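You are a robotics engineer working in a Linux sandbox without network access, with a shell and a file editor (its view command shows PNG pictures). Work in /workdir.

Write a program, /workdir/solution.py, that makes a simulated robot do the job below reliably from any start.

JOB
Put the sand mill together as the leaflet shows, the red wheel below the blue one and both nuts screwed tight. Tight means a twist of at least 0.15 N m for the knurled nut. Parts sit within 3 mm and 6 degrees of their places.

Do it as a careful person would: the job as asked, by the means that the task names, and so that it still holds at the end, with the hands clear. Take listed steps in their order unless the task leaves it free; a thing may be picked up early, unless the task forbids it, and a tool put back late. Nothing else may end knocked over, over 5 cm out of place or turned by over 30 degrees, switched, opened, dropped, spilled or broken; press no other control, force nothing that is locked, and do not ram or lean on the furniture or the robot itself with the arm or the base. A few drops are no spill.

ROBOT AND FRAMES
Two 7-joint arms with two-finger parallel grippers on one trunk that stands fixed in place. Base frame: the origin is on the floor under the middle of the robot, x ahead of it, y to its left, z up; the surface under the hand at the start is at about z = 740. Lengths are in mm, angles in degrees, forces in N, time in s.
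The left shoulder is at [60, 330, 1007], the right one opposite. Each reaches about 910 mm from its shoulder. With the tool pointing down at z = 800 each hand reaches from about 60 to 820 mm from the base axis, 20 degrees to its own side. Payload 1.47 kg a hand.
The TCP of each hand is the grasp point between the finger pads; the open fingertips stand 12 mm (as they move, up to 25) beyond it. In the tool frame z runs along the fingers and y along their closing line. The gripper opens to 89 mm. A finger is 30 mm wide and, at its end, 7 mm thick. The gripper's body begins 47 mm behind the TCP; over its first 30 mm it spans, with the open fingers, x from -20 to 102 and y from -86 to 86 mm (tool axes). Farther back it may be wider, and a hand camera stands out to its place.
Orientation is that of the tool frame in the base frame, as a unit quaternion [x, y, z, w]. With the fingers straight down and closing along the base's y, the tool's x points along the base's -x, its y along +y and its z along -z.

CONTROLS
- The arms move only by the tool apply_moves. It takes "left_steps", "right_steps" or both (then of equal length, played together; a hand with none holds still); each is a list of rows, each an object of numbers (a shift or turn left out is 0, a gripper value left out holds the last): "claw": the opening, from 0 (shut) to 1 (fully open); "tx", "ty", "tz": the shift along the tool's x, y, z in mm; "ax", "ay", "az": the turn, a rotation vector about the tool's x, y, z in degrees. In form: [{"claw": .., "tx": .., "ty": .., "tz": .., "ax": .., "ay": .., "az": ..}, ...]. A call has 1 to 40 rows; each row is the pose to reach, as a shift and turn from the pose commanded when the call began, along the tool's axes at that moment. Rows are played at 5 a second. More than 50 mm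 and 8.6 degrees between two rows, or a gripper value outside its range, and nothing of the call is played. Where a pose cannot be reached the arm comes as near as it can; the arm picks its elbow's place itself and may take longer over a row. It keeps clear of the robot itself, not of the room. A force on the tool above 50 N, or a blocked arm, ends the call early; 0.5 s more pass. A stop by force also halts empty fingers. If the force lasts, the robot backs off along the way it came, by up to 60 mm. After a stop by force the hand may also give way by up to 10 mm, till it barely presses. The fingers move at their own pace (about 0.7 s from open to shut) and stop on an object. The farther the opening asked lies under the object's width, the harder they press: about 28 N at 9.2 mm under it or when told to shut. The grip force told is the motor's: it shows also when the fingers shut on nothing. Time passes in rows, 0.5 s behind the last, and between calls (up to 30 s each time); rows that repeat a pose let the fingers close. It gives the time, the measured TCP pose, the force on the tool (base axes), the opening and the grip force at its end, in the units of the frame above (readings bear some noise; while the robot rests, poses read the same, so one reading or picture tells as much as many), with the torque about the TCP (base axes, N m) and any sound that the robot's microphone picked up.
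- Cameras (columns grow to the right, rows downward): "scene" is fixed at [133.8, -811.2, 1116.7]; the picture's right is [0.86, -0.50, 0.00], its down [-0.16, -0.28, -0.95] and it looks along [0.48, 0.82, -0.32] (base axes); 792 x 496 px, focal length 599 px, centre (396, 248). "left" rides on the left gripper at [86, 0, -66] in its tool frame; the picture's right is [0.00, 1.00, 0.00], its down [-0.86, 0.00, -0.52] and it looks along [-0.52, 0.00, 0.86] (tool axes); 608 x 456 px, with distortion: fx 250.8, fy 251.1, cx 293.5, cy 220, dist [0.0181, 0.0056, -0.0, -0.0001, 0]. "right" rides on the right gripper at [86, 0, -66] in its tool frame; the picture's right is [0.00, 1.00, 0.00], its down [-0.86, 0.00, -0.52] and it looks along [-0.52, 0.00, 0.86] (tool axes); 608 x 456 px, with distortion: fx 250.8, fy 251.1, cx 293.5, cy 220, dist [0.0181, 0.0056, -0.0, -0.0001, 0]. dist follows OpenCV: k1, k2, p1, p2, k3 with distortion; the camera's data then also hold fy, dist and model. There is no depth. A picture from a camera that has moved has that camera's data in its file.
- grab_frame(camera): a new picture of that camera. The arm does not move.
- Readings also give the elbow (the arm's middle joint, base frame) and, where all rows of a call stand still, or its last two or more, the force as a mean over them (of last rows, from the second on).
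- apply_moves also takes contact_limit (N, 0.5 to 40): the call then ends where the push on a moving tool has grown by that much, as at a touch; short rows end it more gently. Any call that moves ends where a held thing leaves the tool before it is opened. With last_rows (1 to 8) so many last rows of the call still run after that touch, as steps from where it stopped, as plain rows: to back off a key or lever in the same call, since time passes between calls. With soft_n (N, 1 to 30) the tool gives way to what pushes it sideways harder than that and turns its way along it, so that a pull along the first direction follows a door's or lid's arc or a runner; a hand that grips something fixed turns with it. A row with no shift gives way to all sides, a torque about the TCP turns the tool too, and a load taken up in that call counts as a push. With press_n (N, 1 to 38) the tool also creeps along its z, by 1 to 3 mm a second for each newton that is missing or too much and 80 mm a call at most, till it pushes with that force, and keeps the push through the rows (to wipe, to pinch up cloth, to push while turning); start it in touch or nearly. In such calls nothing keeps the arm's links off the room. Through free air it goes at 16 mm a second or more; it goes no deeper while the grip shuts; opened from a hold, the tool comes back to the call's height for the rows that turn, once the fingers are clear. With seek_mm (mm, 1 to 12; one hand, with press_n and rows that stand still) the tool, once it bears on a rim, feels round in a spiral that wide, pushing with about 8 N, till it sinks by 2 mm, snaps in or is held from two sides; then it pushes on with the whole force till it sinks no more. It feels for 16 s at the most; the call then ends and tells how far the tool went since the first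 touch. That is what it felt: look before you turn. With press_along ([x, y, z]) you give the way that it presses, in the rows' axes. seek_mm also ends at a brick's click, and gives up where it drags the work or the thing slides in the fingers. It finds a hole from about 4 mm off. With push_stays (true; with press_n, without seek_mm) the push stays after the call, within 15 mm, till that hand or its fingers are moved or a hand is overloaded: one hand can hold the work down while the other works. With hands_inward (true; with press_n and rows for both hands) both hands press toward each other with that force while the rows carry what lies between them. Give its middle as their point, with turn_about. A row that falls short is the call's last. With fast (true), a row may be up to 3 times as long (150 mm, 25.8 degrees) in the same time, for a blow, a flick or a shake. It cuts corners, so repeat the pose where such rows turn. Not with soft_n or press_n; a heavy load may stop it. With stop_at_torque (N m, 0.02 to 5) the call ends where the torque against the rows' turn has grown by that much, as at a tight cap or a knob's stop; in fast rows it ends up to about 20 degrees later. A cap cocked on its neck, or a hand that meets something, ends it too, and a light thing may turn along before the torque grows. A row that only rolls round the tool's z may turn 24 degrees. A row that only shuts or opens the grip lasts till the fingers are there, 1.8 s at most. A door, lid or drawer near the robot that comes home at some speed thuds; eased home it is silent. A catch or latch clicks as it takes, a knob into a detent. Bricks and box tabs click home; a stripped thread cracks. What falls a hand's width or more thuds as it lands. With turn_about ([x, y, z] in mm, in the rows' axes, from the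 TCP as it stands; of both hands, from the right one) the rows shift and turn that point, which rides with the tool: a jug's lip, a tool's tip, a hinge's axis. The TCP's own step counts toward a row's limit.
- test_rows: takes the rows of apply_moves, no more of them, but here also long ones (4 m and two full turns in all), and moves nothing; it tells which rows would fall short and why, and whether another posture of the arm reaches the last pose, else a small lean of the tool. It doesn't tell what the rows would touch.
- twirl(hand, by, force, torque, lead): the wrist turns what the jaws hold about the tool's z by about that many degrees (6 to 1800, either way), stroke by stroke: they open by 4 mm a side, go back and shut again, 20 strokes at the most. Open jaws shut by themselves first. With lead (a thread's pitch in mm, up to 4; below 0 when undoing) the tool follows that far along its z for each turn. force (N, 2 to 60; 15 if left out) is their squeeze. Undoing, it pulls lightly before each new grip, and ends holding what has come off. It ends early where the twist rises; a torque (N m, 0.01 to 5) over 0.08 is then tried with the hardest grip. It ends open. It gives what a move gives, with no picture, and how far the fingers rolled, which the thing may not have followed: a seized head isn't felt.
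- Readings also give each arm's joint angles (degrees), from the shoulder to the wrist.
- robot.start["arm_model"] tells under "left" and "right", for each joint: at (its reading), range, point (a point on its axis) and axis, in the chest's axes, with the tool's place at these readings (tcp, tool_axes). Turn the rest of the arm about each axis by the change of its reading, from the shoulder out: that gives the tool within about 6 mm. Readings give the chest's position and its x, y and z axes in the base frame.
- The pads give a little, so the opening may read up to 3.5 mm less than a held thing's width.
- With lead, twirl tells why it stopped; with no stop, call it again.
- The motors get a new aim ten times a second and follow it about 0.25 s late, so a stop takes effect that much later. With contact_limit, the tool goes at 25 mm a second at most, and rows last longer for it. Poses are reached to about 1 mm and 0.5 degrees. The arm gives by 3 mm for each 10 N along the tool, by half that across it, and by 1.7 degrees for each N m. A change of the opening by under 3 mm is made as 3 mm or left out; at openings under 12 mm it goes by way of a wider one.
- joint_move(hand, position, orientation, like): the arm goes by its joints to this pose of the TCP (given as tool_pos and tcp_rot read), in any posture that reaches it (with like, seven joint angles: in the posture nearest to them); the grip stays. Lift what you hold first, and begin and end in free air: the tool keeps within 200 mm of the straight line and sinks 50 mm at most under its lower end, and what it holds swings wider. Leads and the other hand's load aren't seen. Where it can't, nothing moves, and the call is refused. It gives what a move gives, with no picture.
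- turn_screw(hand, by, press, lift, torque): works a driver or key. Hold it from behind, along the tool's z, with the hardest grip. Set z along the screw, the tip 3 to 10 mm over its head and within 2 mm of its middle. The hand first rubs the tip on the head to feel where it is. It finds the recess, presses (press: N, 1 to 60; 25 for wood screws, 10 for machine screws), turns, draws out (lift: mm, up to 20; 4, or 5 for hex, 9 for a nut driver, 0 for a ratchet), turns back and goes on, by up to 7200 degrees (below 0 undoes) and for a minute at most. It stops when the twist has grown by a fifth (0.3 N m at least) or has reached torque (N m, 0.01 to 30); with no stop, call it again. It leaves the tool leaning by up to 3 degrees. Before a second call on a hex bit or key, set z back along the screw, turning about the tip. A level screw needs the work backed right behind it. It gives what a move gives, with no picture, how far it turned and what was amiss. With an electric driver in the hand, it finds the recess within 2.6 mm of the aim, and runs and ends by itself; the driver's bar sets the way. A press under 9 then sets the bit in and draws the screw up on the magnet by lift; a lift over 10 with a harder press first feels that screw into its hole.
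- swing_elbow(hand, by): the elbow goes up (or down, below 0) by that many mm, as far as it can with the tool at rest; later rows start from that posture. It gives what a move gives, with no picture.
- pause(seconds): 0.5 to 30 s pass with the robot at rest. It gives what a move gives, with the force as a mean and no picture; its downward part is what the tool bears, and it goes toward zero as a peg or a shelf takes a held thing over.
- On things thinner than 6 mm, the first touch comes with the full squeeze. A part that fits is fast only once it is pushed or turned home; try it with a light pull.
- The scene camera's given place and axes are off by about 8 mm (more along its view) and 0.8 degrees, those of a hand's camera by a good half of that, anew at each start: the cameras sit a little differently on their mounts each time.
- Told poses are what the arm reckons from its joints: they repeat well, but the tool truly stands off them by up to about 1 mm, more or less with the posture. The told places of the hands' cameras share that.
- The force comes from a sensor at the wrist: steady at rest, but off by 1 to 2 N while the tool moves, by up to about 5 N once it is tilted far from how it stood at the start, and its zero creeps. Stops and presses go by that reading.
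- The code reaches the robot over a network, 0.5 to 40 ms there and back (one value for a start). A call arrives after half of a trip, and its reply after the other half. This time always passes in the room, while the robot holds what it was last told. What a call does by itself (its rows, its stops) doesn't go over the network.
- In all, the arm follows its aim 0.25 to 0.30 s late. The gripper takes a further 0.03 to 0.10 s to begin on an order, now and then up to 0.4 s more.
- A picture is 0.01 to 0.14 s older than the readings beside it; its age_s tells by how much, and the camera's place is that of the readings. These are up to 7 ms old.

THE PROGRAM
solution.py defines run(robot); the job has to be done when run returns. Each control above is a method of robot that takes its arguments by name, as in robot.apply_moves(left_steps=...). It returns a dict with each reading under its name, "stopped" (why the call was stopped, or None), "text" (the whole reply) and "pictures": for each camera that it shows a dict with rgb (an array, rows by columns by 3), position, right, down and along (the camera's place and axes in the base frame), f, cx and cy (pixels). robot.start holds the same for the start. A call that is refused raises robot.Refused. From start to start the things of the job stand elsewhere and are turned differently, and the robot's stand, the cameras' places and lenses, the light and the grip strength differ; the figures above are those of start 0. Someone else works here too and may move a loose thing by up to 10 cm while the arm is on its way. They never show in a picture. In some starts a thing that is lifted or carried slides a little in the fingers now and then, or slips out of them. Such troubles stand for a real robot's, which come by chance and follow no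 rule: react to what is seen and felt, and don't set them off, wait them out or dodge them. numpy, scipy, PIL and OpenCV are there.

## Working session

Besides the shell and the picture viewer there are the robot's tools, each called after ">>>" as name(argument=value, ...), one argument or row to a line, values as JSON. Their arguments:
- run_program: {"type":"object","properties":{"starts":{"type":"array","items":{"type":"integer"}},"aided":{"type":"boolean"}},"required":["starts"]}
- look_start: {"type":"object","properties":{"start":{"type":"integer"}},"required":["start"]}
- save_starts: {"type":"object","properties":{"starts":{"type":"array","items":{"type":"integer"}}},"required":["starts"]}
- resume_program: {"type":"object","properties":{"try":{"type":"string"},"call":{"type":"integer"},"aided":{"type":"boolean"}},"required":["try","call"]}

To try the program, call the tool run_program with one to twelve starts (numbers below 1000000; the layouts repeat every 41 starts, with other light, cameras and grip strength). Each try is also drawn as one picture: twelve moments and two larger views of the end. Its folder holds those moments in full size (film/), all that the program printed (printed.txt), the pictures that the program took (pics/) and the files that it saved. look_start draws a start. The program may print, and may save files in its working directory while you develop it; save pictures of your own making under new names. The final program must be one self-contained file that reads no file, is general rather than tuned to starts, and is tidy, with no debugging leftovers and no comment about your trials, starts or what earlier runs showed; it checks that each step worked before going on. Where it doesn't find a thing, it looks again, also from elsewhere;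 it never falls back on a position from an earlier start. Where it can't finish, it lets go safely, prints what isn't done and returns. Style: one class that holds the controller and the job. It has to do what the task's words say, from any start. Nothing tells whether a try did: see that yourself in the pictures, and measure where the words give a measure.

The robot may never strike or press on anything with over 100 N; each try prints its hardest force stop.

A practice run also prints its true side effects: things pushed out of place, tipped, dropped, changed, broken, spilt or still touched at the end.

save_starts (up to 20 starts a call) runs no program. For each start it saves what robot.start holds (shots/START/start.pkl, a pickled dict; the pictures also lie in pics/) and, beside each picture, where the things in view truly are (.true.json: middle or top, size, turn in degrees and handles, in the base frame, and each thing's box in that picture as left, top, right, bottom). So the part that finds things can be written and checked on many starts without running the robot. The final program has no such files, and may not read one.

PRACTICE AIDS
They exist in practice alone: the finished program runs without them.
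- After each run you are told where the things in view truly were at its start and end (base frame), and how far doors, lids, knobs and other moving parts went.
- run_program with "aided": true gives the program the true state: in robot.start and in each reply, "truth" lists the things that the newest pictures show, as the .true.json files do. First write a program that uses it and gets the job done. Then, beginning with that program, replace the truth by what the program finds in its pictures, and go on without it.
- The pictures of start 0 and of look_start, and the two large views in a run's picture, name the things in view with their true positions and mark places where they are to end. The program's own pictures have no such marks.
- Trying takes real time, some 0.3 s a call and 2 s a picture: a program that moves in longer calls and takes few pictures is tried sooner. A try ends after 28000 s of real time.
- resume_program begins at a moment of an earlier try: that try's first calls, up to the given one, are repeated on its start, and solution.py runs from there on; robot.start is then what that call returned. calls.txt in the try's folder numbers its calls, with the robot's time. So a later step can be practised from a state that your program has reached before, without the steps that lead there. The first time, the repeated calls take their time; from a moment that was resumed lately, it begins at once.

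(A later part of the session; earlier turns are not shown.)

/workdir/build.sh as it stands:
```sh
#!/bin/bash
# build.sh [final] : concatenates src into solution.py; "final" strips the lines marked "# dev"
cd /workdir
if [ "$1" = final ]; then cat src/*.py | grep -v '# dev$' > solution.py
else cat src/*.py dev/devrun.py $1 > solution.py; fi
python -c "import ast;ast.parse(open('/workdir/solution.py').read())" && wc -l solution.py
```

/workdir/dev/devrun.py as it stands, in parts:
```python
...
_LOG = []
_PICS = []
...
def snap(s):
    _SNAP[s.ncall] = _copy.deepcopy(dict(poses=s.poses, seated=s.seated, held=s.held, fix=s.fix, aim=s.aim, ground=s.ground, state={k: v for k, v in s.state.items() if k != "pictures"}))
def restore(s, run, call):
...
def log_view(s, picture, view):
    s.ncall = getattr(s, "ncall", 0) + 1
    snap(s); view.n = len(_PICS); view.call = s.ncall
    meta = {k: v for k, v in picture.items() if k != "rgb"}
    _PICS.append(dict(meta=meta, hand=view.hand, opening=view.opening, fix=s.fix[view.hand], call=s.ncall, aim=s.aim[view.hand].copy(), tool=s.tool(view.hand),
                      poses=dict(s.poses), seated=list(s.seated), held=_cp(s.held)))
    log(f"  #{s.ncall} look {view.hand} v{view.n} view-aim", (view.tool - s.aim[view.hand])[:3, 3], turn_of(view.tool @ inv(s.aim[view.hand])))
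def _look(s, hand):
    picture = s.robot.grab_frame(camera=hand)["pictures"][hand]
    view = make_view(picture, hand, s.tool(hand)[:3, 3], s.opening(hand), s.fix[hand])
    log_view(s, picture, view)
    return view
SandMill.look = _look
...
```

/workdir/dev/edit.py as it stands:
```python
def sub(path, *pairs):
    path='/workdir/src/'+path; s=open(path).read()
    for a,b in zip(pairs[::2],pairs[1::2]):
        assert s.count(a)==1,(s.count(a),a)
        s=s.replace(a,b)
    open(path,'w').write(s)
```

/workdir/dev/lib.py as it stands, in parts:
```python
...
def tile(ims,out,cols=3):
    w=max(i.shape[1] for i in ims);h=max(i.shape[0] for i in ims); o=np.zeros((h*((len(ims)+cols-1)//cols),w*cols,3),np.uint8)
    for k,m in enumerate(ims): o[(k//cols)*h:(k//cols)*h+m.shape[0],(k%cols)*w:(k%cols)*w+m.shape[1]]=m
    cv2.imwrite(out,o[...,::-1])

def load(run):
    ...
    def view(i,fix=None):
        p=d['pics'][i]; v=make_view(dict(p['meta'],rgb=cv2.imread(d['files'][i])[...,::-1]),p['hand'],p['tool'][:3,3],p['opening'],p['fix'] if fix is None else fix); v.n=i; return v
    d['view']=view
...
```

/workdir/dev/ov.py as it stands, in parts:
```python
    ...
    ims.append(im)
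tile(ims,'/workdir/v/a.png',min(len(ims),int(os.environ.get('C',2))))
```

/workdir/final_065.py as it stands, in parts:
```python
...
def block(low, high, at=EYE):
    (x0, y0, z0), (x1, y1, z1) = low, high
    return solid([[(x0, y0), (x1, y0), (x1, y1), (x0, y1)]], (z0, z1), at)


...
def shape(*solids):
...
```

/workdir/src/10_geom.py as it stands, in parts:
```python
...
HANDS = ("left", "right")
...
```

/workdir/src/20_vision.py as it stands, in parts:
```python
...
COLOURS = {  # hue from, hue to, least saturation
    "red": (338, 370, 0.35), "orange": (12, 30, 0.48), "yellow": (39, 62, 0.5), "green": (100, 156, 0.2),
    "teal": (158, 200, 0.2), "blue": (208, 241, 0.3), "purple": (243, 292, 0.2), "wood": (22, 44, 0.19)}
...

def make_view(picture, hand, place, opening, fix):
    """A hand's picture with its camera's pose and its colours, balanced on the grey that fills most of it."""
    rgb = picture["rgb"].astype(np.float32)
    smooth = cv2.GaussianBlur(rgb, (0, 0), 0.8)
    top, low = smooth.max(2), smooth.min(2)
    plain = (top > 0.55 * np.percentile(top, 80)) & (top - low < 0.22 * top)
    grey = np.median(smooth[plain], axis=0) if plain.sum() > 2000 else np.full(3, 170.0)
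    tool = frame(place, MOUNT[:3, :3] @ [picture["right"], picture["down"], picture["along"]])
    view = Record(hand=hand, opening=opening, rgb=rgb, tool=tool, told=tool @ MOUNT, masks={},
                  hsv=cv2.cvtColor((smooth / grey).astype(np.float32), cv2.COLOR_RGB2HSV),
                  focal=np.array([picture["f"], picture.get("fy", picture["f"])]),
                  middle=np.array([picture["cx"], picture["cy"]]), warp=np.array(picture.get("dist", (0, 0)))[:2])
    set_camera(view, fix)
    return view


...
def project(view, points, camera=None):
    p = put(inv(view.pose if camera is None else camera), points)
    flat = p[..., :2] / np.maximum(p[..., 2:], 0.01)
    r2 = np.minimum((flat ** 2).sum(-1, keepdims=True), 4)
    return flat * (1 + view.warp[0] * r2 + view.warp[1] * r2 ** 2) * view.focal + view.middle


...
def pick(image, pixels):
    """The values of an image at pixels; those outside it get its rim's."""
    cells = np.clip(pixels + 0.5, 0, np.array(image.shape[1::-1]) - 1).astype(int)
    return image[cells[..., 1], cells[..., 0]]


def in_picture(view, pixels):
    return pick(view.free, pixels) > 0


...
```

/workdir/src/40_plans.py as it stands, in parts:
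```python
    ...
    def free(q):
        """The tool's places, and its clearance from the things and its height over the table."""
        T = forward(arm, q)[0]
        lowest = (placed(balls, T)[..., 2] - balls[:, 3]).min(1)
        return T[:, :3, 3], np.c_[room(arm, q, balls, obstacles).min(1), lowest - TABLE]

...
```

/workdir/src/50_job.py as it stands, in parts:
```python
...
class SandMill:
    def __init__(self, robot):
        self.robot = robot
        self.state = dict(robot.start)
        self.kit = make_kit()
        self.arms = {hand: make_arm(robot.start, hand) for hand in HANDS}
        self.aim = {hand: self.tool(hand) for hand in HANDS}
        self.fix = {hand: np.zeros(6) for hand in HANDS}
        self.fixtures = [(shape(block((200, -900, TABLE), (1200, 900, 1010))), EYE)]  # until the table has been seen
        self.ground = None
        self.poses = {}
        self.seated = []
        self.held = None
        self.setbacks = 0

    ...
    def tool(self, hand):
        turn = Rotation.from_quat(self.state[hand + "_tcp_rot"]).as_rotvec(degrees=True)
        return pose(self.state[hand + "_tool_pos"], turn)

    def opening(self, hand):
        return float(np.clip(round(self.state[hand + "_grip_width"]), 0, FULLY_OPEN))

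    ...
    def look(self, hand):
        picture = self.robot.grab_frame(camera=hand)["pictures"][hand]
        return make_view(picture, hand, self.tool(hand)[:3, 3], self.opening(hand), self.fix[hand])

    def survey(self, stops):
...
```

>>> save_starts(
  starts=[5040,5041,5042,5043,5044,5045,5046,5047,5048,5049,5050,5051,5052,5053,5054,5055,5056,5057,5058,5059],
)

```text
shots/5040: start.pkl, pics/000_scene.true.json, pics/000_right.true.json, pics/000_left.true.json
shots/5041: start.pkl, pics/000_scene.true.json, pics/000_right.true.json, pics/000_left.true.json
shots/5042: start.pkl, pics/000_scene.true.json, pics/000_right.true.json, pics/000_left.true.json
shots/5043: start.pkl, pics/000_scene.true.json, pics/000_right.true.json, pics/000_left.true.json
shots/5044: start.pkl, pics/000_scene.true.json, pics/000_right.true.json, pics/000_left.true.json
shots/5045: start.pkl, pics/000_scene.true.json, pics/000_right.true.json, pics/000_left.true.json
shots/5046: start.pkl, pics/000_scene.true.json, pics/000_right.true.json, pics/000_left.true.json
shots/5047: start.pkl, pics/000_scene.true.json, pics/000_right.true.json, pics/000_left.true.json
shots/5048: start.pkl, pics/000_scene.true.json, pics/000_right.true.json, pics/000_left.true.json
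shots/5049: start.pkl, pics/000_scene.true.json, pics/000_right.true.json, pics/000_left.true.json
shots/5050: start.pkl, pics/000_scene.true.json, pics/000_right.true.json, pics/000_left.true.json
shots/5051: start.pkl, pics/000_scene.true.json, pics/000_right.true.json, pics/000_left.true.json
shots/5052: start.pkl, pics/000_scene.true.json, pics/000_right.true.json, pics/000_left.true.json
shots/5053: start.pkl, pics/000_scene.true.json, pics/000_right.true.json, pics/000_left.true.json
shots/5054: start.pkl, pics/000_scene.true.json, pics/000_right.true.json, pics/000_left.true.json
shots/5055: start.pkl, pics/000_scene.true.json, pics/000_right.true.json, pics/000_left.true.json
shots/5056: start.pkl, pics/000_scene.true.json, pics/000_right.true.json, pics/000_left.true.json
shots/5057: start.pkl, pics/000_scene.true.json, pics/000_right.true.json, pics/000_left.true.json
shots/5058: start.pkl, pics/000_scene.true.json, pics/000_right.true.json, pics/000_left.true.json
shots/5059: start.pkl, pics/000_scene.true.json, pics/000_right.true.json, pics/000_left.true.json
```

>>> save_starts(
  starts=[5060,5061,5062,5063,5064,5065,5066,5067,5068,5069,5070,5071,5072,5073,5074,5075,5076,5077,5078,5079],
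)

```text
shots/5060: start.pkl, pics/000_scene.true.json, pics/000_right.true.json, pics/000_left.true.json
shots/5061: start.pkl, pics/000_scene.true.json, pics/000_right.true.json, pics/000_left.true.json
shots/5062: start.pkl, pics/000_scene.true.json, pics/000_right.true.json, pics/000_left.true.json
shots/5063: start.pkl, pics/000_scene.true.json, pics/000_right.true.json, pics/000_left.true.json
shots/5064: start.pkl, pics/000_scene.true.json, pics/000_right.true.json, pics/000_left.true.json
shots/5065: start.pkl, pics/000_scene.true.json, pics/000_right.true.json, pics/000_left.true.json
shots/5066: start.pkl, pics/000_scene.true.json, pics/000_right.true.json, pics/000_left.true.json
shots/5067: start.pkl, pics/000_scene.true.json, pics/000_right.true.json, pics/000_left.true.json
shots/5068: start.pkl, pics/000_scene.true.json, pics/000_right.true.json, pics/000_left.true.json
shots/5069: start.pkl, pics/000_scene.true.json, pics/000_right.true.json, pics/000_left.true.json
shots/5070: start.pkl, pics/000_scene.true.json, pics/000_right.true.json, pics/000_left.true.json
shots/5071: start.pkl, pics/000_scene.true.json, pics/000_right.true.json, pics/000_left.true.json
shots/5072: start.pkl, pics/000_scene.true.json, pics/000_right.true.json, pics/000_left.true.json
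shots/5073: start.pkl, pics/000_scene.true.json, pics/000_right.true.json, pics/000_left.true.json
shots/5074: start.pkl, pics/000_scene.true.json, pics/000_right.true.json, pics/000_left.true.json
shots/5075: start.pkl, pics/000_scene.true.json, pics/000_right.true.json, pics/000_left.true.json
shots/5076: start.pkl, pics/000_scene.true.json, pics/000_right.true.json, pics/000_left.true.json
shots/5077: start.pkl, pics/000_scene.true.json, pics/000_right.true.json, pics/000_left.true.json
shots/5078: start.pkl, pics/000_scene.true.json, pics/000_right.true.json, pics/000_left.true.json
shots/5079: start.pkl, pics/000_scene.true.json, pics/000_right.true.json, pics/000_left.true.json
```

>>> save_starts(
  starts=[5080,5081,5082,5083,5084,5085,5086,5087,5088,5089,5090,5091,5092,5093,5094,5095,5096,5097,5098,5099],
)

```text
shots/5080: start.pkl, pics/000_scene.true.json, pics/000_right.true.json, pics/000_left.true.json
shots/5081: start.pkl, pics/000_scene.true.json, pics/000_right.true.json, pics/000_left.true.json
shots/5082: start.pkl, pics/000_scene.true.json, pics/000_right.true.json, pics/000_left.true.json
shots/5083: start.pkl, pics/000_scene.true.json, pics/000_right.true.json, pics/000_left.true.json
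shots/5084: start.pkl, pics/000_scene.true.json, pics/000_right.true.json, pics/000_left.true.json
shots/5085: start.pkl, pics/000_scene.true.json, pics/000_right.true.json, pics/000_left.true.json
shots/5086: start.pkl, pics/000_scene.true.json, pics/000_right.true.json, pics/000_left.true.json
shots/5087: start.pkl, pics/000_scene.true.json, pics/000_right.true.json, pics/000_left.true.json
shots/5088: start.pkl, pics/000_scene.true.json, pics/000_right.true.json, pics/000_left.true.json
shots/5089: start.pkl, pics/000_scene.true.json, pics/000_right.true.json, pics/000_left.true.json
shots/5090: start.pkl, pics/000_scene.true.json, pics/000_right.true.json, pics/000_left.true.json
shots/5091: start.pkl, pics/000_scene.true.json, pics/000_right.true.json, pics/000_left.true.json
shots/5092: start.pkl, pics/000_scene.true.json, pics/000_right.true.json, pics/000_left.true.json
shots/5093: start.pkl, pics/000_scene.true.json, pics/000_right.true.json, pics/000_left.true.json
shots/5094: start.pkl, pics/000_scene.true.json, pics/000_right.true.json, pics/000_left.true.json
shots/5095: start.pkl, pics/000_scene.true.json, pics/000_right.true.json, pics/000_left.true.json
shots/5096: start.pkl, pics/000_scene.true.json, pics/000_right.true.json, pics/000_left.true.json
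shots/5097: start.pkl, pics/000_scene.true.json, pics/000_right.true.json, pics/000_left.true.json
shots/5098: start.pkl, pics/000_scene.true.json, pics/000_right.true.json, pics/000_left.true.json
shots/5099: start.pkl, pics/000_scene.true.json, pics/000_right.true.json, pics/000_left.true.json
```

>>> save_starts(
  starts=[5100,5101,5102,5103,5104,5105,5106,5107,5108,5109,5110,5111,5112,5113,5114,5115,5116,5117,5118,5119],
)

```text
shots/5100: start.pkl, pics/000_scene.true.json, pics/000_right.true.json, pics/000_left.true.json
shots/5101: start.pkl, pics/000_scene.true.json, pics/000_right.true.json, pics/000_left.true.json
shots/5102: start.pkl, pics/000_scene.true.json, pics/000_right.true.json, pics/000_left.true.json
shots/5103: start.pkl, pics/000_scene.true.json, pics/000_right.true.json, pics/000_left.true.json
shots/5104: start.pkl, pics/000_scene.true.json, pics/000_right.true.json, pics/000_left.true.json
shots/5105: start.pkl, pics/000_scene.true.json, pics/000_right.true.json, pics/000_left.true.json
shots/5106: start.pkl, pics/000_scene.true.json, pics/000_right.true.json, pics/000_left.true.json
shots/5107: start.pkl, pics/000_scene.true.json, pics/000_right.true.json, pics/000_left.true.json
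shots/5108: start.pkl, pics/000_scene.true.json, pics/000_right.true.json, pics/000_left.true.json
shots/5109: start.pkl, pics/000_scene.true.json, pics/000_right.true.json, pics/000_left.true.json
shots/5110: start.pkl, pics/000_scene.true.json, pics/000_right.true.json, pics/000_left.true.json
shots/5111: start.pkl, pics/000_scene.true.json, pics/000_right.true.json, pics/000_left.true.json
shots/5112: start.pkl, pics/000_scene.true.json, pics/000_right.true.json, pics/000_left.true.json
shots/5113: start.pkl, pics/000_scene.true.json, pics/000_right.true.json, pics/000_left.true.json
shots/5114: start.pkl, pics/000_scene.true.json, pics/000_right.true.json, pics/000_left.true.json
shots/5115: start.pkl, pics/000_scene.true.json, pics/000_right.true.json, pics/000_left.true.json
shots/5116: start.pkl, pics/000_scene.true.json, pics/000_right.true.json, pics/000_left.true.json
shots/5117: start.pkl, pics/000_scene.true.json, pics/000_right.true.json, pics/000_left.true.json
shots/5118: start.pkl, pics/000_scene.true.json, pics/000_right.true.json, pics/000_left.true.json
shots/5119: start.pkl, pics/000_scene.true.json, pics/000_right.true.json, pics/000_left.true.json
```

>>> save_starts(
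  starts=[5120,5121,5122,5123,5124,5125,5126,5127,5128,5129,5130,5131,5132,5133,5134,5135,5136,5137,5138,5139],
)

```text
shots/5120: start.pkl, pics/000_scene.true.json, pics/000_right.true.json, pics/000_left.true.json
shots/5121: start.pkl, pics/000_scene.true.json, pics/000_right.true.json, pics/000_left.true.json
shots/5122: start.pkl, pics/000_scene.true.json, pics/000_right.true.json, pics/000_left.true.json
shots/5123: start.pkl, pics/000_scene.true.json, pics/000_right.true.json, pics/000_left.true.json
shots/5124: start.pkl, pics/000_scene.true.json, pics/000_right.true.json, pics/000_left.true.json
shots/5125: start.pkl, pics/000_scene.true.json, pics/000_right.true.json, pics/000_left.true.json
shots/5126: start.pkl, pics/000_scene.true.json, pics/000_right.true.json, pics/000_left.true.json
shots/5127: start.pkl, pics/000_scene.true.json, pics/000_right.true.json, pics/000_left.true.json
shots/5128: start.pkl, pics/000_scene.true.json, pics/000_right.true.json, pics/000_left.true.json
shots/5129: start.pkl, pics/000_scene.true.json, pics/000_right.true.json, pics/000_left.true.json
shots/5130: start.pkl, pics/000_scene.true.json, pics/000_right.true.json, pics/000_left.true.json
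shots/5131: start.pkl, pics/000_scene.true.json, pics/000_right.true.json, pics/000_left.true.json
shots/5132: start.pkl, pics/000_scene.true.json, pics/000_right.true.json, pics/000_left.true.json
shots/5133: start.pkl, pics/000_scene.true.json, pics/000_right.true.json, pics/000_left.true.json
shots/5134: start.pkl, pics/000_scene.true.json, pics/000_right.true.json, pics/000_left.true.json
shots/5135: start.pkl, pics/000_scene.true.json, pics/000_right.true.json, pics/000_left.true.json
shots/5136: start.pkl, pics/000_scene.true.json, pics/000_right.true.json, pics/000_left.true.json
shots/5137: start.pkl, pics/000_scene.true.json, pics/000_right.true.json, pics/000_left.true.json
shots/5138: start.pkl, pics/000_scene.true.json, pics/000_right.true.json, pics/000_left.true.json
shots/5139: start.pkl, pics/000_scene.true.json, pics/000_right.true.json, pics/000_left.true.json
```

>>> save_starts(
  starts=[5140,5141,5142,5143,5144,5145,5146,5147,5148,5149,5150,5151,5152,5153,5154,5155,5156,5157,5158,5159],
)

```text
shots/5140: start.pkl, pics/000_scene.true.json, pics/000_right.true.json, pics/000_left.true.json
shots/5141: start.pkl, pics/000_scene.true.json, pics/000_right.true.json, pics/000_left.true.json
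shots/5142: start.pkl, pics/000_scene.true.json, pics/000_right.true.json, pics/000_left.true.json
shots/5143: start.pkl, pics/000_scene.true.json, pics/000_right.true.json, pics/000_left.true.json
shots/5144: start.pkl, pics/000_scene.true.json, pics/000_right.true.json, pics/000_left.true.json
shots/5145: start.pkl, pics/000_scene.true.json, pics/000_right.true.json, pics/000_left.true.json
shots/5146: start.pkl, pics/000_scene.true.json, pics/000_right.true.json, pics/000_left.true.json
shots/5147: start.pkl, pics/000_scene.true.json, pics/000_right.true.json, pics/000_left.true.json
shots/5148: start.pkl, pics/000_scene.true.json, pics/000_right.true.json, pics/000_left.true.json
shots/5149: start.pkl, pics/000_scene.true.json, pics/000_right.true.json, pics/000_left.true.json
shots/5150: start.pkl, pics/000_scene.true.json, pics/000_right.true.json, pics/000_left.true.json
shots/5151: start.pkl, pics/000_scene.true.json, pics/000_right.true.json, pics/000_left.true.json
shots/5152: start.pkl, pics/000_scene.true.json, pics/000_right.true.json, pics/000_left.true.json
shots/5153: start.pkl, pics/000_scene.true.json, pics/000_right.true.json, pics/000_left.true.json
shots/5154: start.pkl, pics/000_scene.true.json, pics/000_right.true.json, pics/000_left.true.json
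shots/5155: start.pkl, pics/000_scene.true.json, pics/000_right.true.json, pics/000_left.true.json
shots/5156: start.pkl, pics/000_scene.true.json, pics/000_right.true.json, pics/000_left.true.json
shots/5157: start.pkl, pics/000_scene.true.json, pics/000_right.true.json, pics/000_left.true.json
shots/5158: start.pkl, pics/000_scene.true.json, pics/000_right.true.json, pics/000_left.true.json
shots/5159: start.pkl, pics/000_scene.true.json, pics/000_right.true.json, pics/000_left.true.json
```

>>> save_starts(
  starts=[5160,5161,5162,5163,5164,5165,5166,5167,5168,5169,5170,5171,5172,5173,5174,5175,5176,5177,5178,5179],
)

```text
shots/5160: start.pkl, pics/000_scene.true.json, pics/000_right.true.json, pics/000_left.true.json
shots/5161: start.pkl, pics/000_scene.true.json, pics/000_right.true.json, pics/000_left.true.json
shots/5162: start.pkl, pics/000_scene.true.json, pics/000_right.true.json, pics/000_left.true.json
shots/5163: start.pkl, pics/000_scene.true.json, pics/000_right.true.json, pics/000_left.true.json
shots/5164: start.pkl, pics/000_scene.true.json, pics/000_right.true.json, pics/000_left.true.json
shots/5165: start.pkl, pics/000_scene.true.json, pics/000_right.true.json, pics/000_left.true.json
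shots/5166: start.pkl, pics/000_scene.true.json, pics/000_right.true.json, pics/000_left.true.json
shots/5167: start.pkl, pics/000_scene.true.json, pics/000_right.true.json, pics/000_left.true.json
shots/5168: start.pkl, pics/000_scene.true.json, pics/000_right.true.json, pics/000_left.true.json
shots/5169: start.pkl, pics/000_scene.true.json, pics/000_right.true.json, pics/000_left.true.json
shots/5170: start.pkl, pics/000_scene.true.json, pics/000_right.true.json, pics/000_left.true.json
shots/5171: start.pkl, pics/000_scene.true.json, pics/000_right.true.json, pics/000_left.true.json
shots/5172: start.pkl, pics/000_scene.true.json, pics/000_right.true.json, pics/000_left.true.json
shots/5173: start.pkl, pics/000_scene.true.json, pics/000_right.true.json, pics/000_left.true.json
shots/5174: start.pkl, pics/000_scene.true.json, pics/000_right.true.json, pics/000_left.true.json
shots/5175: start.pkl, pics/000_scene.true.json, pics/000_right.true.json, pics/000_left.true.json
shots/5176: start.pkl, pics/000_scene.true.json, pics/000_right.true.json, pics/000_left.true.json
shots/5177: start.pkl, pics/000_scene.true.json, pics/000_right.true.json, pics/000_left.true.json
shots/5178: start.pkl, pics/000_scene.true.json, pics/000_right.true.json, pics/000_left.true.json
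shots/5179: start.pkl, pics/000_scene.true.json, pics/000_right.true.json, pics/000_left.true.json
```

```bash
cd /workdir/dev && cat > t_col.py <<'E'
from lib import *
starts=sorted(int(os.path.basename(p)) for p in glob.glob('/workdir/shots/*') if os.path.basename(p).isdigit())
out=[]
for s in starts:
    for h in HANDS:
        f=f'/workdir/shots/{s}/pics/000_{h}'
        if not os.path.exists(f+'.png'): continue
        rgb=cv2.imread(f+'.png')[...,::-1].astype(np.float32); sm=cv2.GaussianBlur(rgb,(0,0),.8)
        top,low=sm.max(2),sm.min(2); bright=top>0.55*np.percentile(top,80)
        plain=bright&(top-low<0.22*top); old=np.median(sm[plain],axis=0) if plain.sum()>2000 else np.full(3,170.)
        g=np.median(sm[bright],axis=0)
        out.append(dict(s=s,h=h,old=old,g=g,share=plain.sum()/bright.sum(),clip=(top>250).mean()))
pickle.dump(out,open('cast.pkl','wb'))
G=np.array([o['g'] for o in out]); sat=1-G.min(1)/G.max(1)
print(len(out),'cast sat pct',np.percentile(sat,[5,25,50,75,90,95,99,100]))
print('R/G',np.percentile(G[:,0]/G[:,1],[0,1,5,50,95,99,100]),'B/G',np.percentile(G[:,2]/G[:,1],[0,1,5,50,95,99,100]),'level',np.percentile(G.max(1),[0,1,5,50,95,99,100]))
for k in np.argsort(-sat)[:14]: o=out[k]; print(o['s'],o['h'][0],o['g'].round(),o['old'].round(),round(sat[k],2),round(o['share'],2))
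print('clip',[(o['s'],o['h'][0],round(o['clip'],2)) for o in sorted(out,key=lambda o:-o['clip'])[:8]])
print('dark',[(o['s'],o['h'][0],int(o['g'].max())) for o in sorted(out,key=lambda o:o['g'].max())[:8]])
E
python t_col.py; python - <<'E'
import json
print({t['name'] for s in range(10) for t in json.load(open(f'/workdir/shots/{s}/pics/000_left.true.json'))['things']})
E
```

```text
448 cast sat pct [0.06 0.11 0.14 0.17 0.2  0.21 0.26 0.3 ]
R/G [0.84 0.97 0.99 1.05 1.1  1.14 1.23] B/G [0.82 0.84 0.86 0.9  0.94 0.96 1.06] level [118.68 126.67 136.82 159.94 186.75 199.91 217.87]
5174 l [157. 128. 109.] [160. 150. 150.] 0.3 0.02
5038 r [167. 142. 118.] [170. 170. 170.] 0.3 0.01
236 l [195. 162. 139.] [192. 181. 178.] 0.29 0.05
5058 l [177. 158. 130.] [176. 179. 168.] 0.27 0.05
5128 r [161. 144. 119.] [181. 164. 142.] 0.26 0.12
5026 l [160. 140. 119.] [143. 133. 118.] 0.26 0.03
5081 r [153. 134. 114.] [154. 139. 123.] 0.25 0.07
5116 l [169. 152. 127.] [176. 160. 139.] 0.25 0.21
5152 r [183. 161. 138.] [192. 171. 152.] 0.25 0.47
6 r [142. 128. 107.] [149. 136. 119.] 0.24 0.55
5055 l [164. 147. 124.] [175. 159. 139.] 0.24 0.42
42 r [185. 168. 142.] [194. 178. 156.] 0.23 0.58
5149 l [180. 161. 139.] [186. 168. 147.] 0.23 0.35
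5092 l [150. 133. 116.] [155. 139. 123.] 0.23 0.58
clip [(5163, 'l', np.float64(0.05)), (0, 'l', np.float64(0.02)), (21, 'r', np.float64(0.02)), (5021, 'l', np.float64(0.02)), (5145, 'l', np.float64(0.01)), (5120, 'r', np.float64(0.01)), (27, 'r', np.float64(0.01)), (5167, 'r', np.float64(0.01))]
dark [(5075, 'l', 118), (5015, 'l', 120), (5072, 'l', 121), (5031, 'r', 123), (5041, 'l', 126), (5125, 'r', 126), (5105, 'l', 127), (5164, 'l', 129)]
{'knurled nut', 'mill base', 'mill funnel', 'paddle wheel', 'mill bridge', 'leaflet', 'mill side', 'mill sieve', 'catch tub'}
```

```bash
cd /workdir/dev && cat > t_col2.py <<'E'
from lib import *
starts=sorted(int(os.path.basename(p)) for p in glob.glob('/workdir/shots/*') if os.path.basename(p).isdigit())
LOOSEC={'catch tub':[('green',128,40,.12)],'mill bridge':[('orange',18,12,.36)],'mill funnel':[('yellow',48,14,.4)],'mill sieve':[('purple',268,35,.12)],
 'paddle wheel':[('red',355,22,.25),('blue',222,25,.15)],'mill base':[('wood',32,25,.08)],'mill side':[('teal',178,30,.15)],'knurled nut':[('black',0,0,0)]}
R=[];dev=[]
for s in starts:
    st=pickle.load(open(f'/workdir/shots/{s}/start.pkl','rb'))
    for h in HANDS:
        p=st['pictures'][h]; rgb=p['rgb'].astype(np.float32); sm=cv2.GaussianBlur(rgb,(0,0),.8)
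        top=sm.max(2); bright=top>0.55*np.percentile(top,80); tint=np.median(sm[bright],axis=0)
        b=sm/tint; plain=bright&(b.min(2)>0.9*b.max(2)); g=np.median(sm[plain],axis=0)
        hsv=cv2.cvtColor((sm/g).astype(np.float32),cv2.COLOR_RGB2HSV)
        v=make_view(p,h,np.array(st[h+'_tool_pos']),88.8,np.zeros(6)) if 'tint' not in make_view.__code__.co_varnames else make_view(p,h,np.array(st[h+'_tool_pos']),88.8,np.zeros(6),tint)
        grid=np.array([(x,y,740.) for x in range(330,640,6) for y in range(-400,400,6)]); px=project(v,grid); px=px[in_picture(v,px)]
        if len(px)>500:
            tb=np.median(pick(sm,px),axis=0); r=tint/tb; dev.append((1-r.min()/r.max(),s,h[0],round(plain.sum()/bright.sum(),2)))
        for t in json.load(open(f'/workdir/shots/{s}/pics/000_{h}.true.json'))['things']:
            if 'box' not in t or t['name'] not in LOOSEC: continue
            x0,y0,x1,y1=t['box']
            if x0<0 or y0<0 or x1>608 or y1>456 or v.free[y0:y1,x0:x1].mean()<0.9: continue
            H,S,V=hsv[y0:y1,x0:x1].reshape(-1,3).T
            for c,h0,dh,s0 in LOOSEC[t['name']]:
                d=(H-h0+180)%360-180; m=(np.abs(d)<dh)&(S>s0)&(S*V>.04) if c!='black' else (V<np.percentile(V,25))
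                if m.mean()<0.15: continue
                if c=='black': ok=(V<.58)&(S*V<.08)
                else: lo,hi,le=COLOURS[c]; ok=((H-lo)%360<hi-lo)&(S>le)&(S*V>.06)
                R.append((c,s,h[0],h0+np.median(d[m]),np.median(S[m]),np.median(V[m]),ok[m].mean()))
print('tint vs table',[(round(float(a),3),*b) for a,*b in sorted(dev)[::-1][:6]],len(dev))
for c in list(COLOURS)+['black']:
    r=[x for x in R if x[0]==c]; A=np.array([x[3:] for x in r]); q=[0,2,50,98,100]
    print(c,len(r),COLOURS.get(c),'H',np.percentile(A[:,0],q).round(),'S',np.percentile(A[:,1],q),'V',np.percentile(A[:,2],[0,50,100]),'ok',np.percentile(A[:,3],[0,2,10,50]),[f'{x[1]}{x[2]}' for x in sorted(r,key=lambda x:x[6])[:4]])
E
python t_col2.py
```

```text
tint vs table [(0.215, 5062, 'l', np.float64(0.57)), (0.183, 5014, 'l', np.float64(0.63)), (0.176, 5087, 'l', np.float64(0.77)), (0.173, 12, 'l', np.float64(0.58)), (0.143, 5178, 'l', np.float64(0.62)), (0.123, 5108, 'r', np.float64(0.86))] 448
red 305 (338, 370, 0.35) H [357. 357. 359. 360. 361.] S [0.56 0.61 0.67 0.73 0.75] V [0.4  0.6  0.72] ok [0.74 0.87 0.91 0.94] ['5142r', '5060r', '5178r', '5118r']
orange 351 (12, 30, 0.48) H [21. 21. 23. 25. 26.] S [0.59 0.6  0.66 0.74 0.76] V [1.15 1.28 1.44] ok [0.9  0.92 0.93 0.94] ['5082l', '5169l', '5030r', '5029r']
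yellow 308 (39, 62, 0.5) H [44. 46. 46. 48. 49.] S [0.54 0.76 0.81 0.97 0.98] V [0.58 0.7  1.26] ok [0.67 0.91 0.92 0.94] ['5090l', '5126r', '5140r', '5047r']
green 326 (100, 156, 0.2) H [124. 125. 129. 135. 137.] S [0.22 0.33 0.52 0.57 0.58] V [0.42 0.5  0.58] ok [0.58 0.91 0.92 0.94] ['5050r', '5132r', '37l', '5148l']
teal 83 (158, 200, 0.2) H [168. 171. 179. 181. 181.] S [0.22 0.22 0.52 0.56 0.59] V [0.48 0.58 0.76] ok [0.65 0.65 0.71 0.95] ['5040l', '24l', '5030l', '5l']
blue 280 (208, 241, 0.3) H [225. 225. 226. 228. 229.] S [0.42 0.59 0.66 0.72 0.74] V [0.44 0.57 0.73] ok [0.58 0.85 0.88 0.9 ] ['5150r', '5109r', '5068r', '26r']
purple 300 (243, 292, 0.2) H [255. 256. 258. 260. 262.] S [0.34 0.37 0.42 0.49 0.5 ] V [0.53 0.62 0.73] ok [0.8  0.8  0.82 0.85] ['5035r', '5104r', '5091r', '5178r']
wood 353 (22, 44, 0.19) H [32. 32. 33. 34. 35.] S [0.25 0.28 0.3  0.33 0.33] V [1.03 1.16 1.31] ok [0.89 0.91 0.93 0.94] ['5160r', '5078r', '35r', '5156r']
black 678 None H [-153. -137. -107.   40.   58.] S [0.03 0.04 0.07 0.11 0.51] V [0.16 0.27 0.62] ok [0.04 0.87 1.   1.  ] ['6r', '5049r', '30l', '5008r']
```

```bash
cd /workdir/dev && python - <<'E'
from lib import *
ims=[]
for s,h in ((5062,'left'),(5014,'left'),(5087,'left'),(12,'left'),(5178,'left'),(5108,'right'),(5174,'left'),(5038,'right')):
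    im=cv2.imread(f'/workdir/shots/{s}/pics/000_{h}.png')[...,::-1]; sm=cv2.GaussianBlur(im.astype(np.float32),(0,0),.8); top=sm.max(2)
    t=np.median(sm[top>0.55*np.percentile(top,80)],axis=0)
    im=cv2.resize(im,None,fx=.55,fy=.55).copy(); im[-30:,:60]=t; cv2.putText(im,f'{s}{h[0]} {(t/t.max()).round(2)}',(65,240),0,.5,(255,255,0),1); ims.append(im)
tile(ims,'/workdir/v/a.png',4)
E
```

```text
(no output)
```

View /workdir/v/a.png

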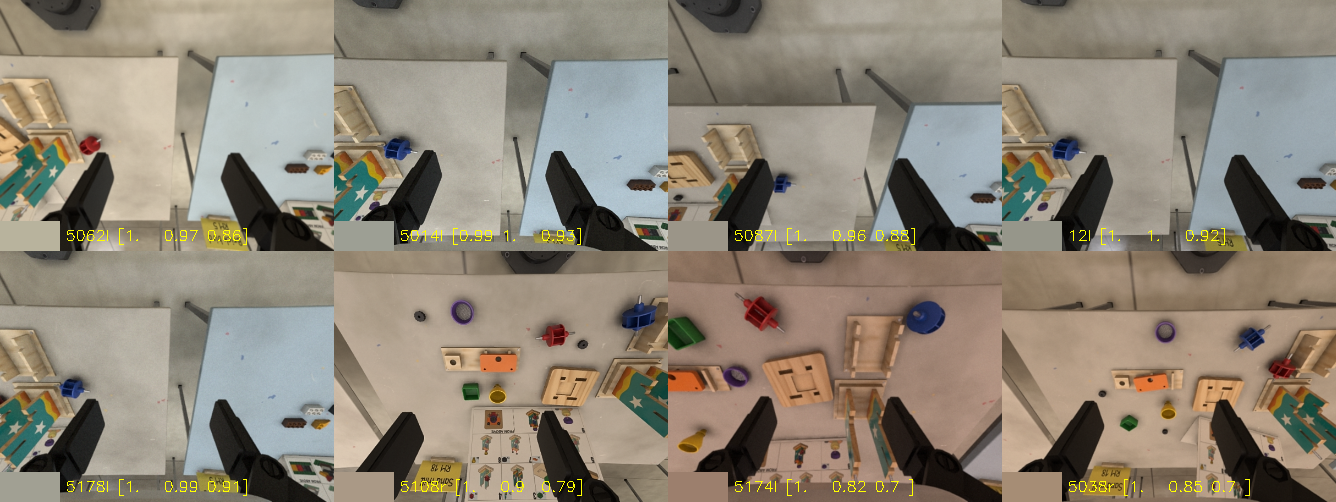

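```bash
cd /workdir/dev && python - <<'E'
import sys; sys.path.insert(0,'/workdir/dev')
from edit import sub
sub('20_vision.py','''def make_view(picture, hand, place, opening, fix):
    """A hand's picture with its camera's pose and its colours, balanced on the grey that fills most of it."""
''','''def bright_pixels(rgb):
    top = rgb.max(2)
    return rgb[top > 0.55 * np.percentile(top, 80)]


def tint_of(picture):
    """A picture's main colour, at a brightness of 1. Mostly it tells how the camera shows the table's grey."""
    pixels = bright_pixels(picture["rgb"][::3, ::3])
    return np.median(pixels / pixels.mean(1, keepdims=True), axis=0)


def make_view(picture, hand, place, opening, fix, tint):
    """A hand's picture with its camera's pose and its colours, balanced on what shows in about the camera's tint."""
''','''    top, low = smooth.max(2), smooth.min(2)
    plain = (top > 0.55 * np.percentile(top, 80)) & (top - low < 0.22 * top)
    grey = np.median(smooth[plain], axis=0) if plain.sum() > 2000 else np.full(3, 170.0)
''','''    bright = bright_pixels(smooth) / tint
    plain = bright[bright.min(1) > 0.89 * bright.max(1)]
    grey = tint * (np.median(plain, axis=0) if len(plain) > 2000 else 160)
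''')
sub('50_job.py','''        return make_view(picture, hand, self.tool(hand)[:3, 3], self.opening(hand), self.fix[hand])
''','''        self.tints[hand].append(tint_of(picture))
        tint = np.median(self.tints[hand], axis=0)
        return make_view(picture, hand, self.tool(hand)[:3, 3], self.opening(hand), self.fix[hand], tint)
''','''        self.fixtures = [(shape(block((200''','''        self.tints = {hand: [] for hand in HANDS}
        self.fixtures = [(shape(block((200''')
p='devrun.py'; s=open(p).read()
s=s.replace('''    view = make_view(picture, hand, s.tool(hand)[:3, 3], s.opening(hand), s.fix[hand])
    log_view(s, picture, view)
''','''    s.tints[hand].append(tint_of(picture)); tint = np.median(s.tints[hand], axis=0)
    view = make_view(picture, hand, s.tool(hand)[:3, 3], s.opening(hand), s.fix[hand], tint)
    log_view(s, picture, view); _PICS[-1]["tint"] = tint; _LOG[-1] += f" tint{tint}{s.tints[hand][-1]}"
''').replace("fix=s.fix, aim=s.aim,","fix=s.fix, tints=s.tints, aim=s.aim,")
open(p,'w').write(s)
p='lib.py'; s=open(p).read()
s=s.replace("v=make_view(dict(p['meta'],rgb=cv2.imread(d['files'][i])[...,::-1]),p['hand'],p['tool'][:3,3],p['opening'],p['fix'] if fix is None else fix)","pic=dict(p['meta'],rgb=cv2.imread(d['files'][i])[...,::-1]); v=make_view(pic,p['hand'],p['tool'][:3,3],p['opening'],p['fix'] if fix is None else fix,p.get('tint',tint_of(pic)))")
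open(p,'w').write(s)
E
cat > t_blur.py <<'E'
from lib import *
starts=sorted(int(os.path.basename(p)) for p in glob.glob('/workdir/shots/*') if os.path.basename(p).isdigit())
R=[]
for s in starts:
    for h in HANDS:
        g=cv2.imread(f'/workdir/shots/{s}/pics/000_{h}.png').astype(np.float32).mean(2); lv=np.percentile(g,70)
        hp=g-cv2.GaussianBlur(g,(0,0),2); noise=1.48*np.median(np.abs(hp[g>.7*lv]))/lv
        gr=lambda a: np.hypot(cv2.Sobel(a,-1,1,0),cv2.Sobel(a,-1,0,1))
        a,b=gr(g),gr(cv2.GaussianBlur(g,(0,0),2)); m=b>np.percentile(b,99.3)
        R.append((s,h[0],noise,np.median(a[m]/b[m])))
N=np.array([r[2:] for r in R]); print('noise',np.percentile(N[:,0]*100,[0,50,90,99,100]),'sharp',np.percentile(N[:,1],[0,1,10,50,100]))
print('noisiest',[f'{r[0]}{r[1]} {r[2]*100:.1f}' for r in sorted(R,key=lambda r:-r[2])[:6]]); print('blurriest',[f'{r[0]}{r[1]} {r[3]:.2f}' for r in sorted(R,key=lambda r:r[3])[:8]])
E
python t_blur.py; python t_236.py 067_start236 1 2; cd .. && ./build.sh
```

```text
noise [0.48 0.98 1.61 1.95 2.07] sharp [1.65 1.69 1.79 2.04 2.45]
noisiest ['5081r 2.1', '5140r 2.0', '5048r 2.0', '5140l 2.0', '5028l 2.0', '26l 1.9']
blurriest ['5057l 1.65', '5127l 1.65', '5060l 1.68', '5046r 1.68', '5035r 1.69', '5169l 1.69', '5152l 1.70', '5047r 1.70']
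1947 solution.py
```

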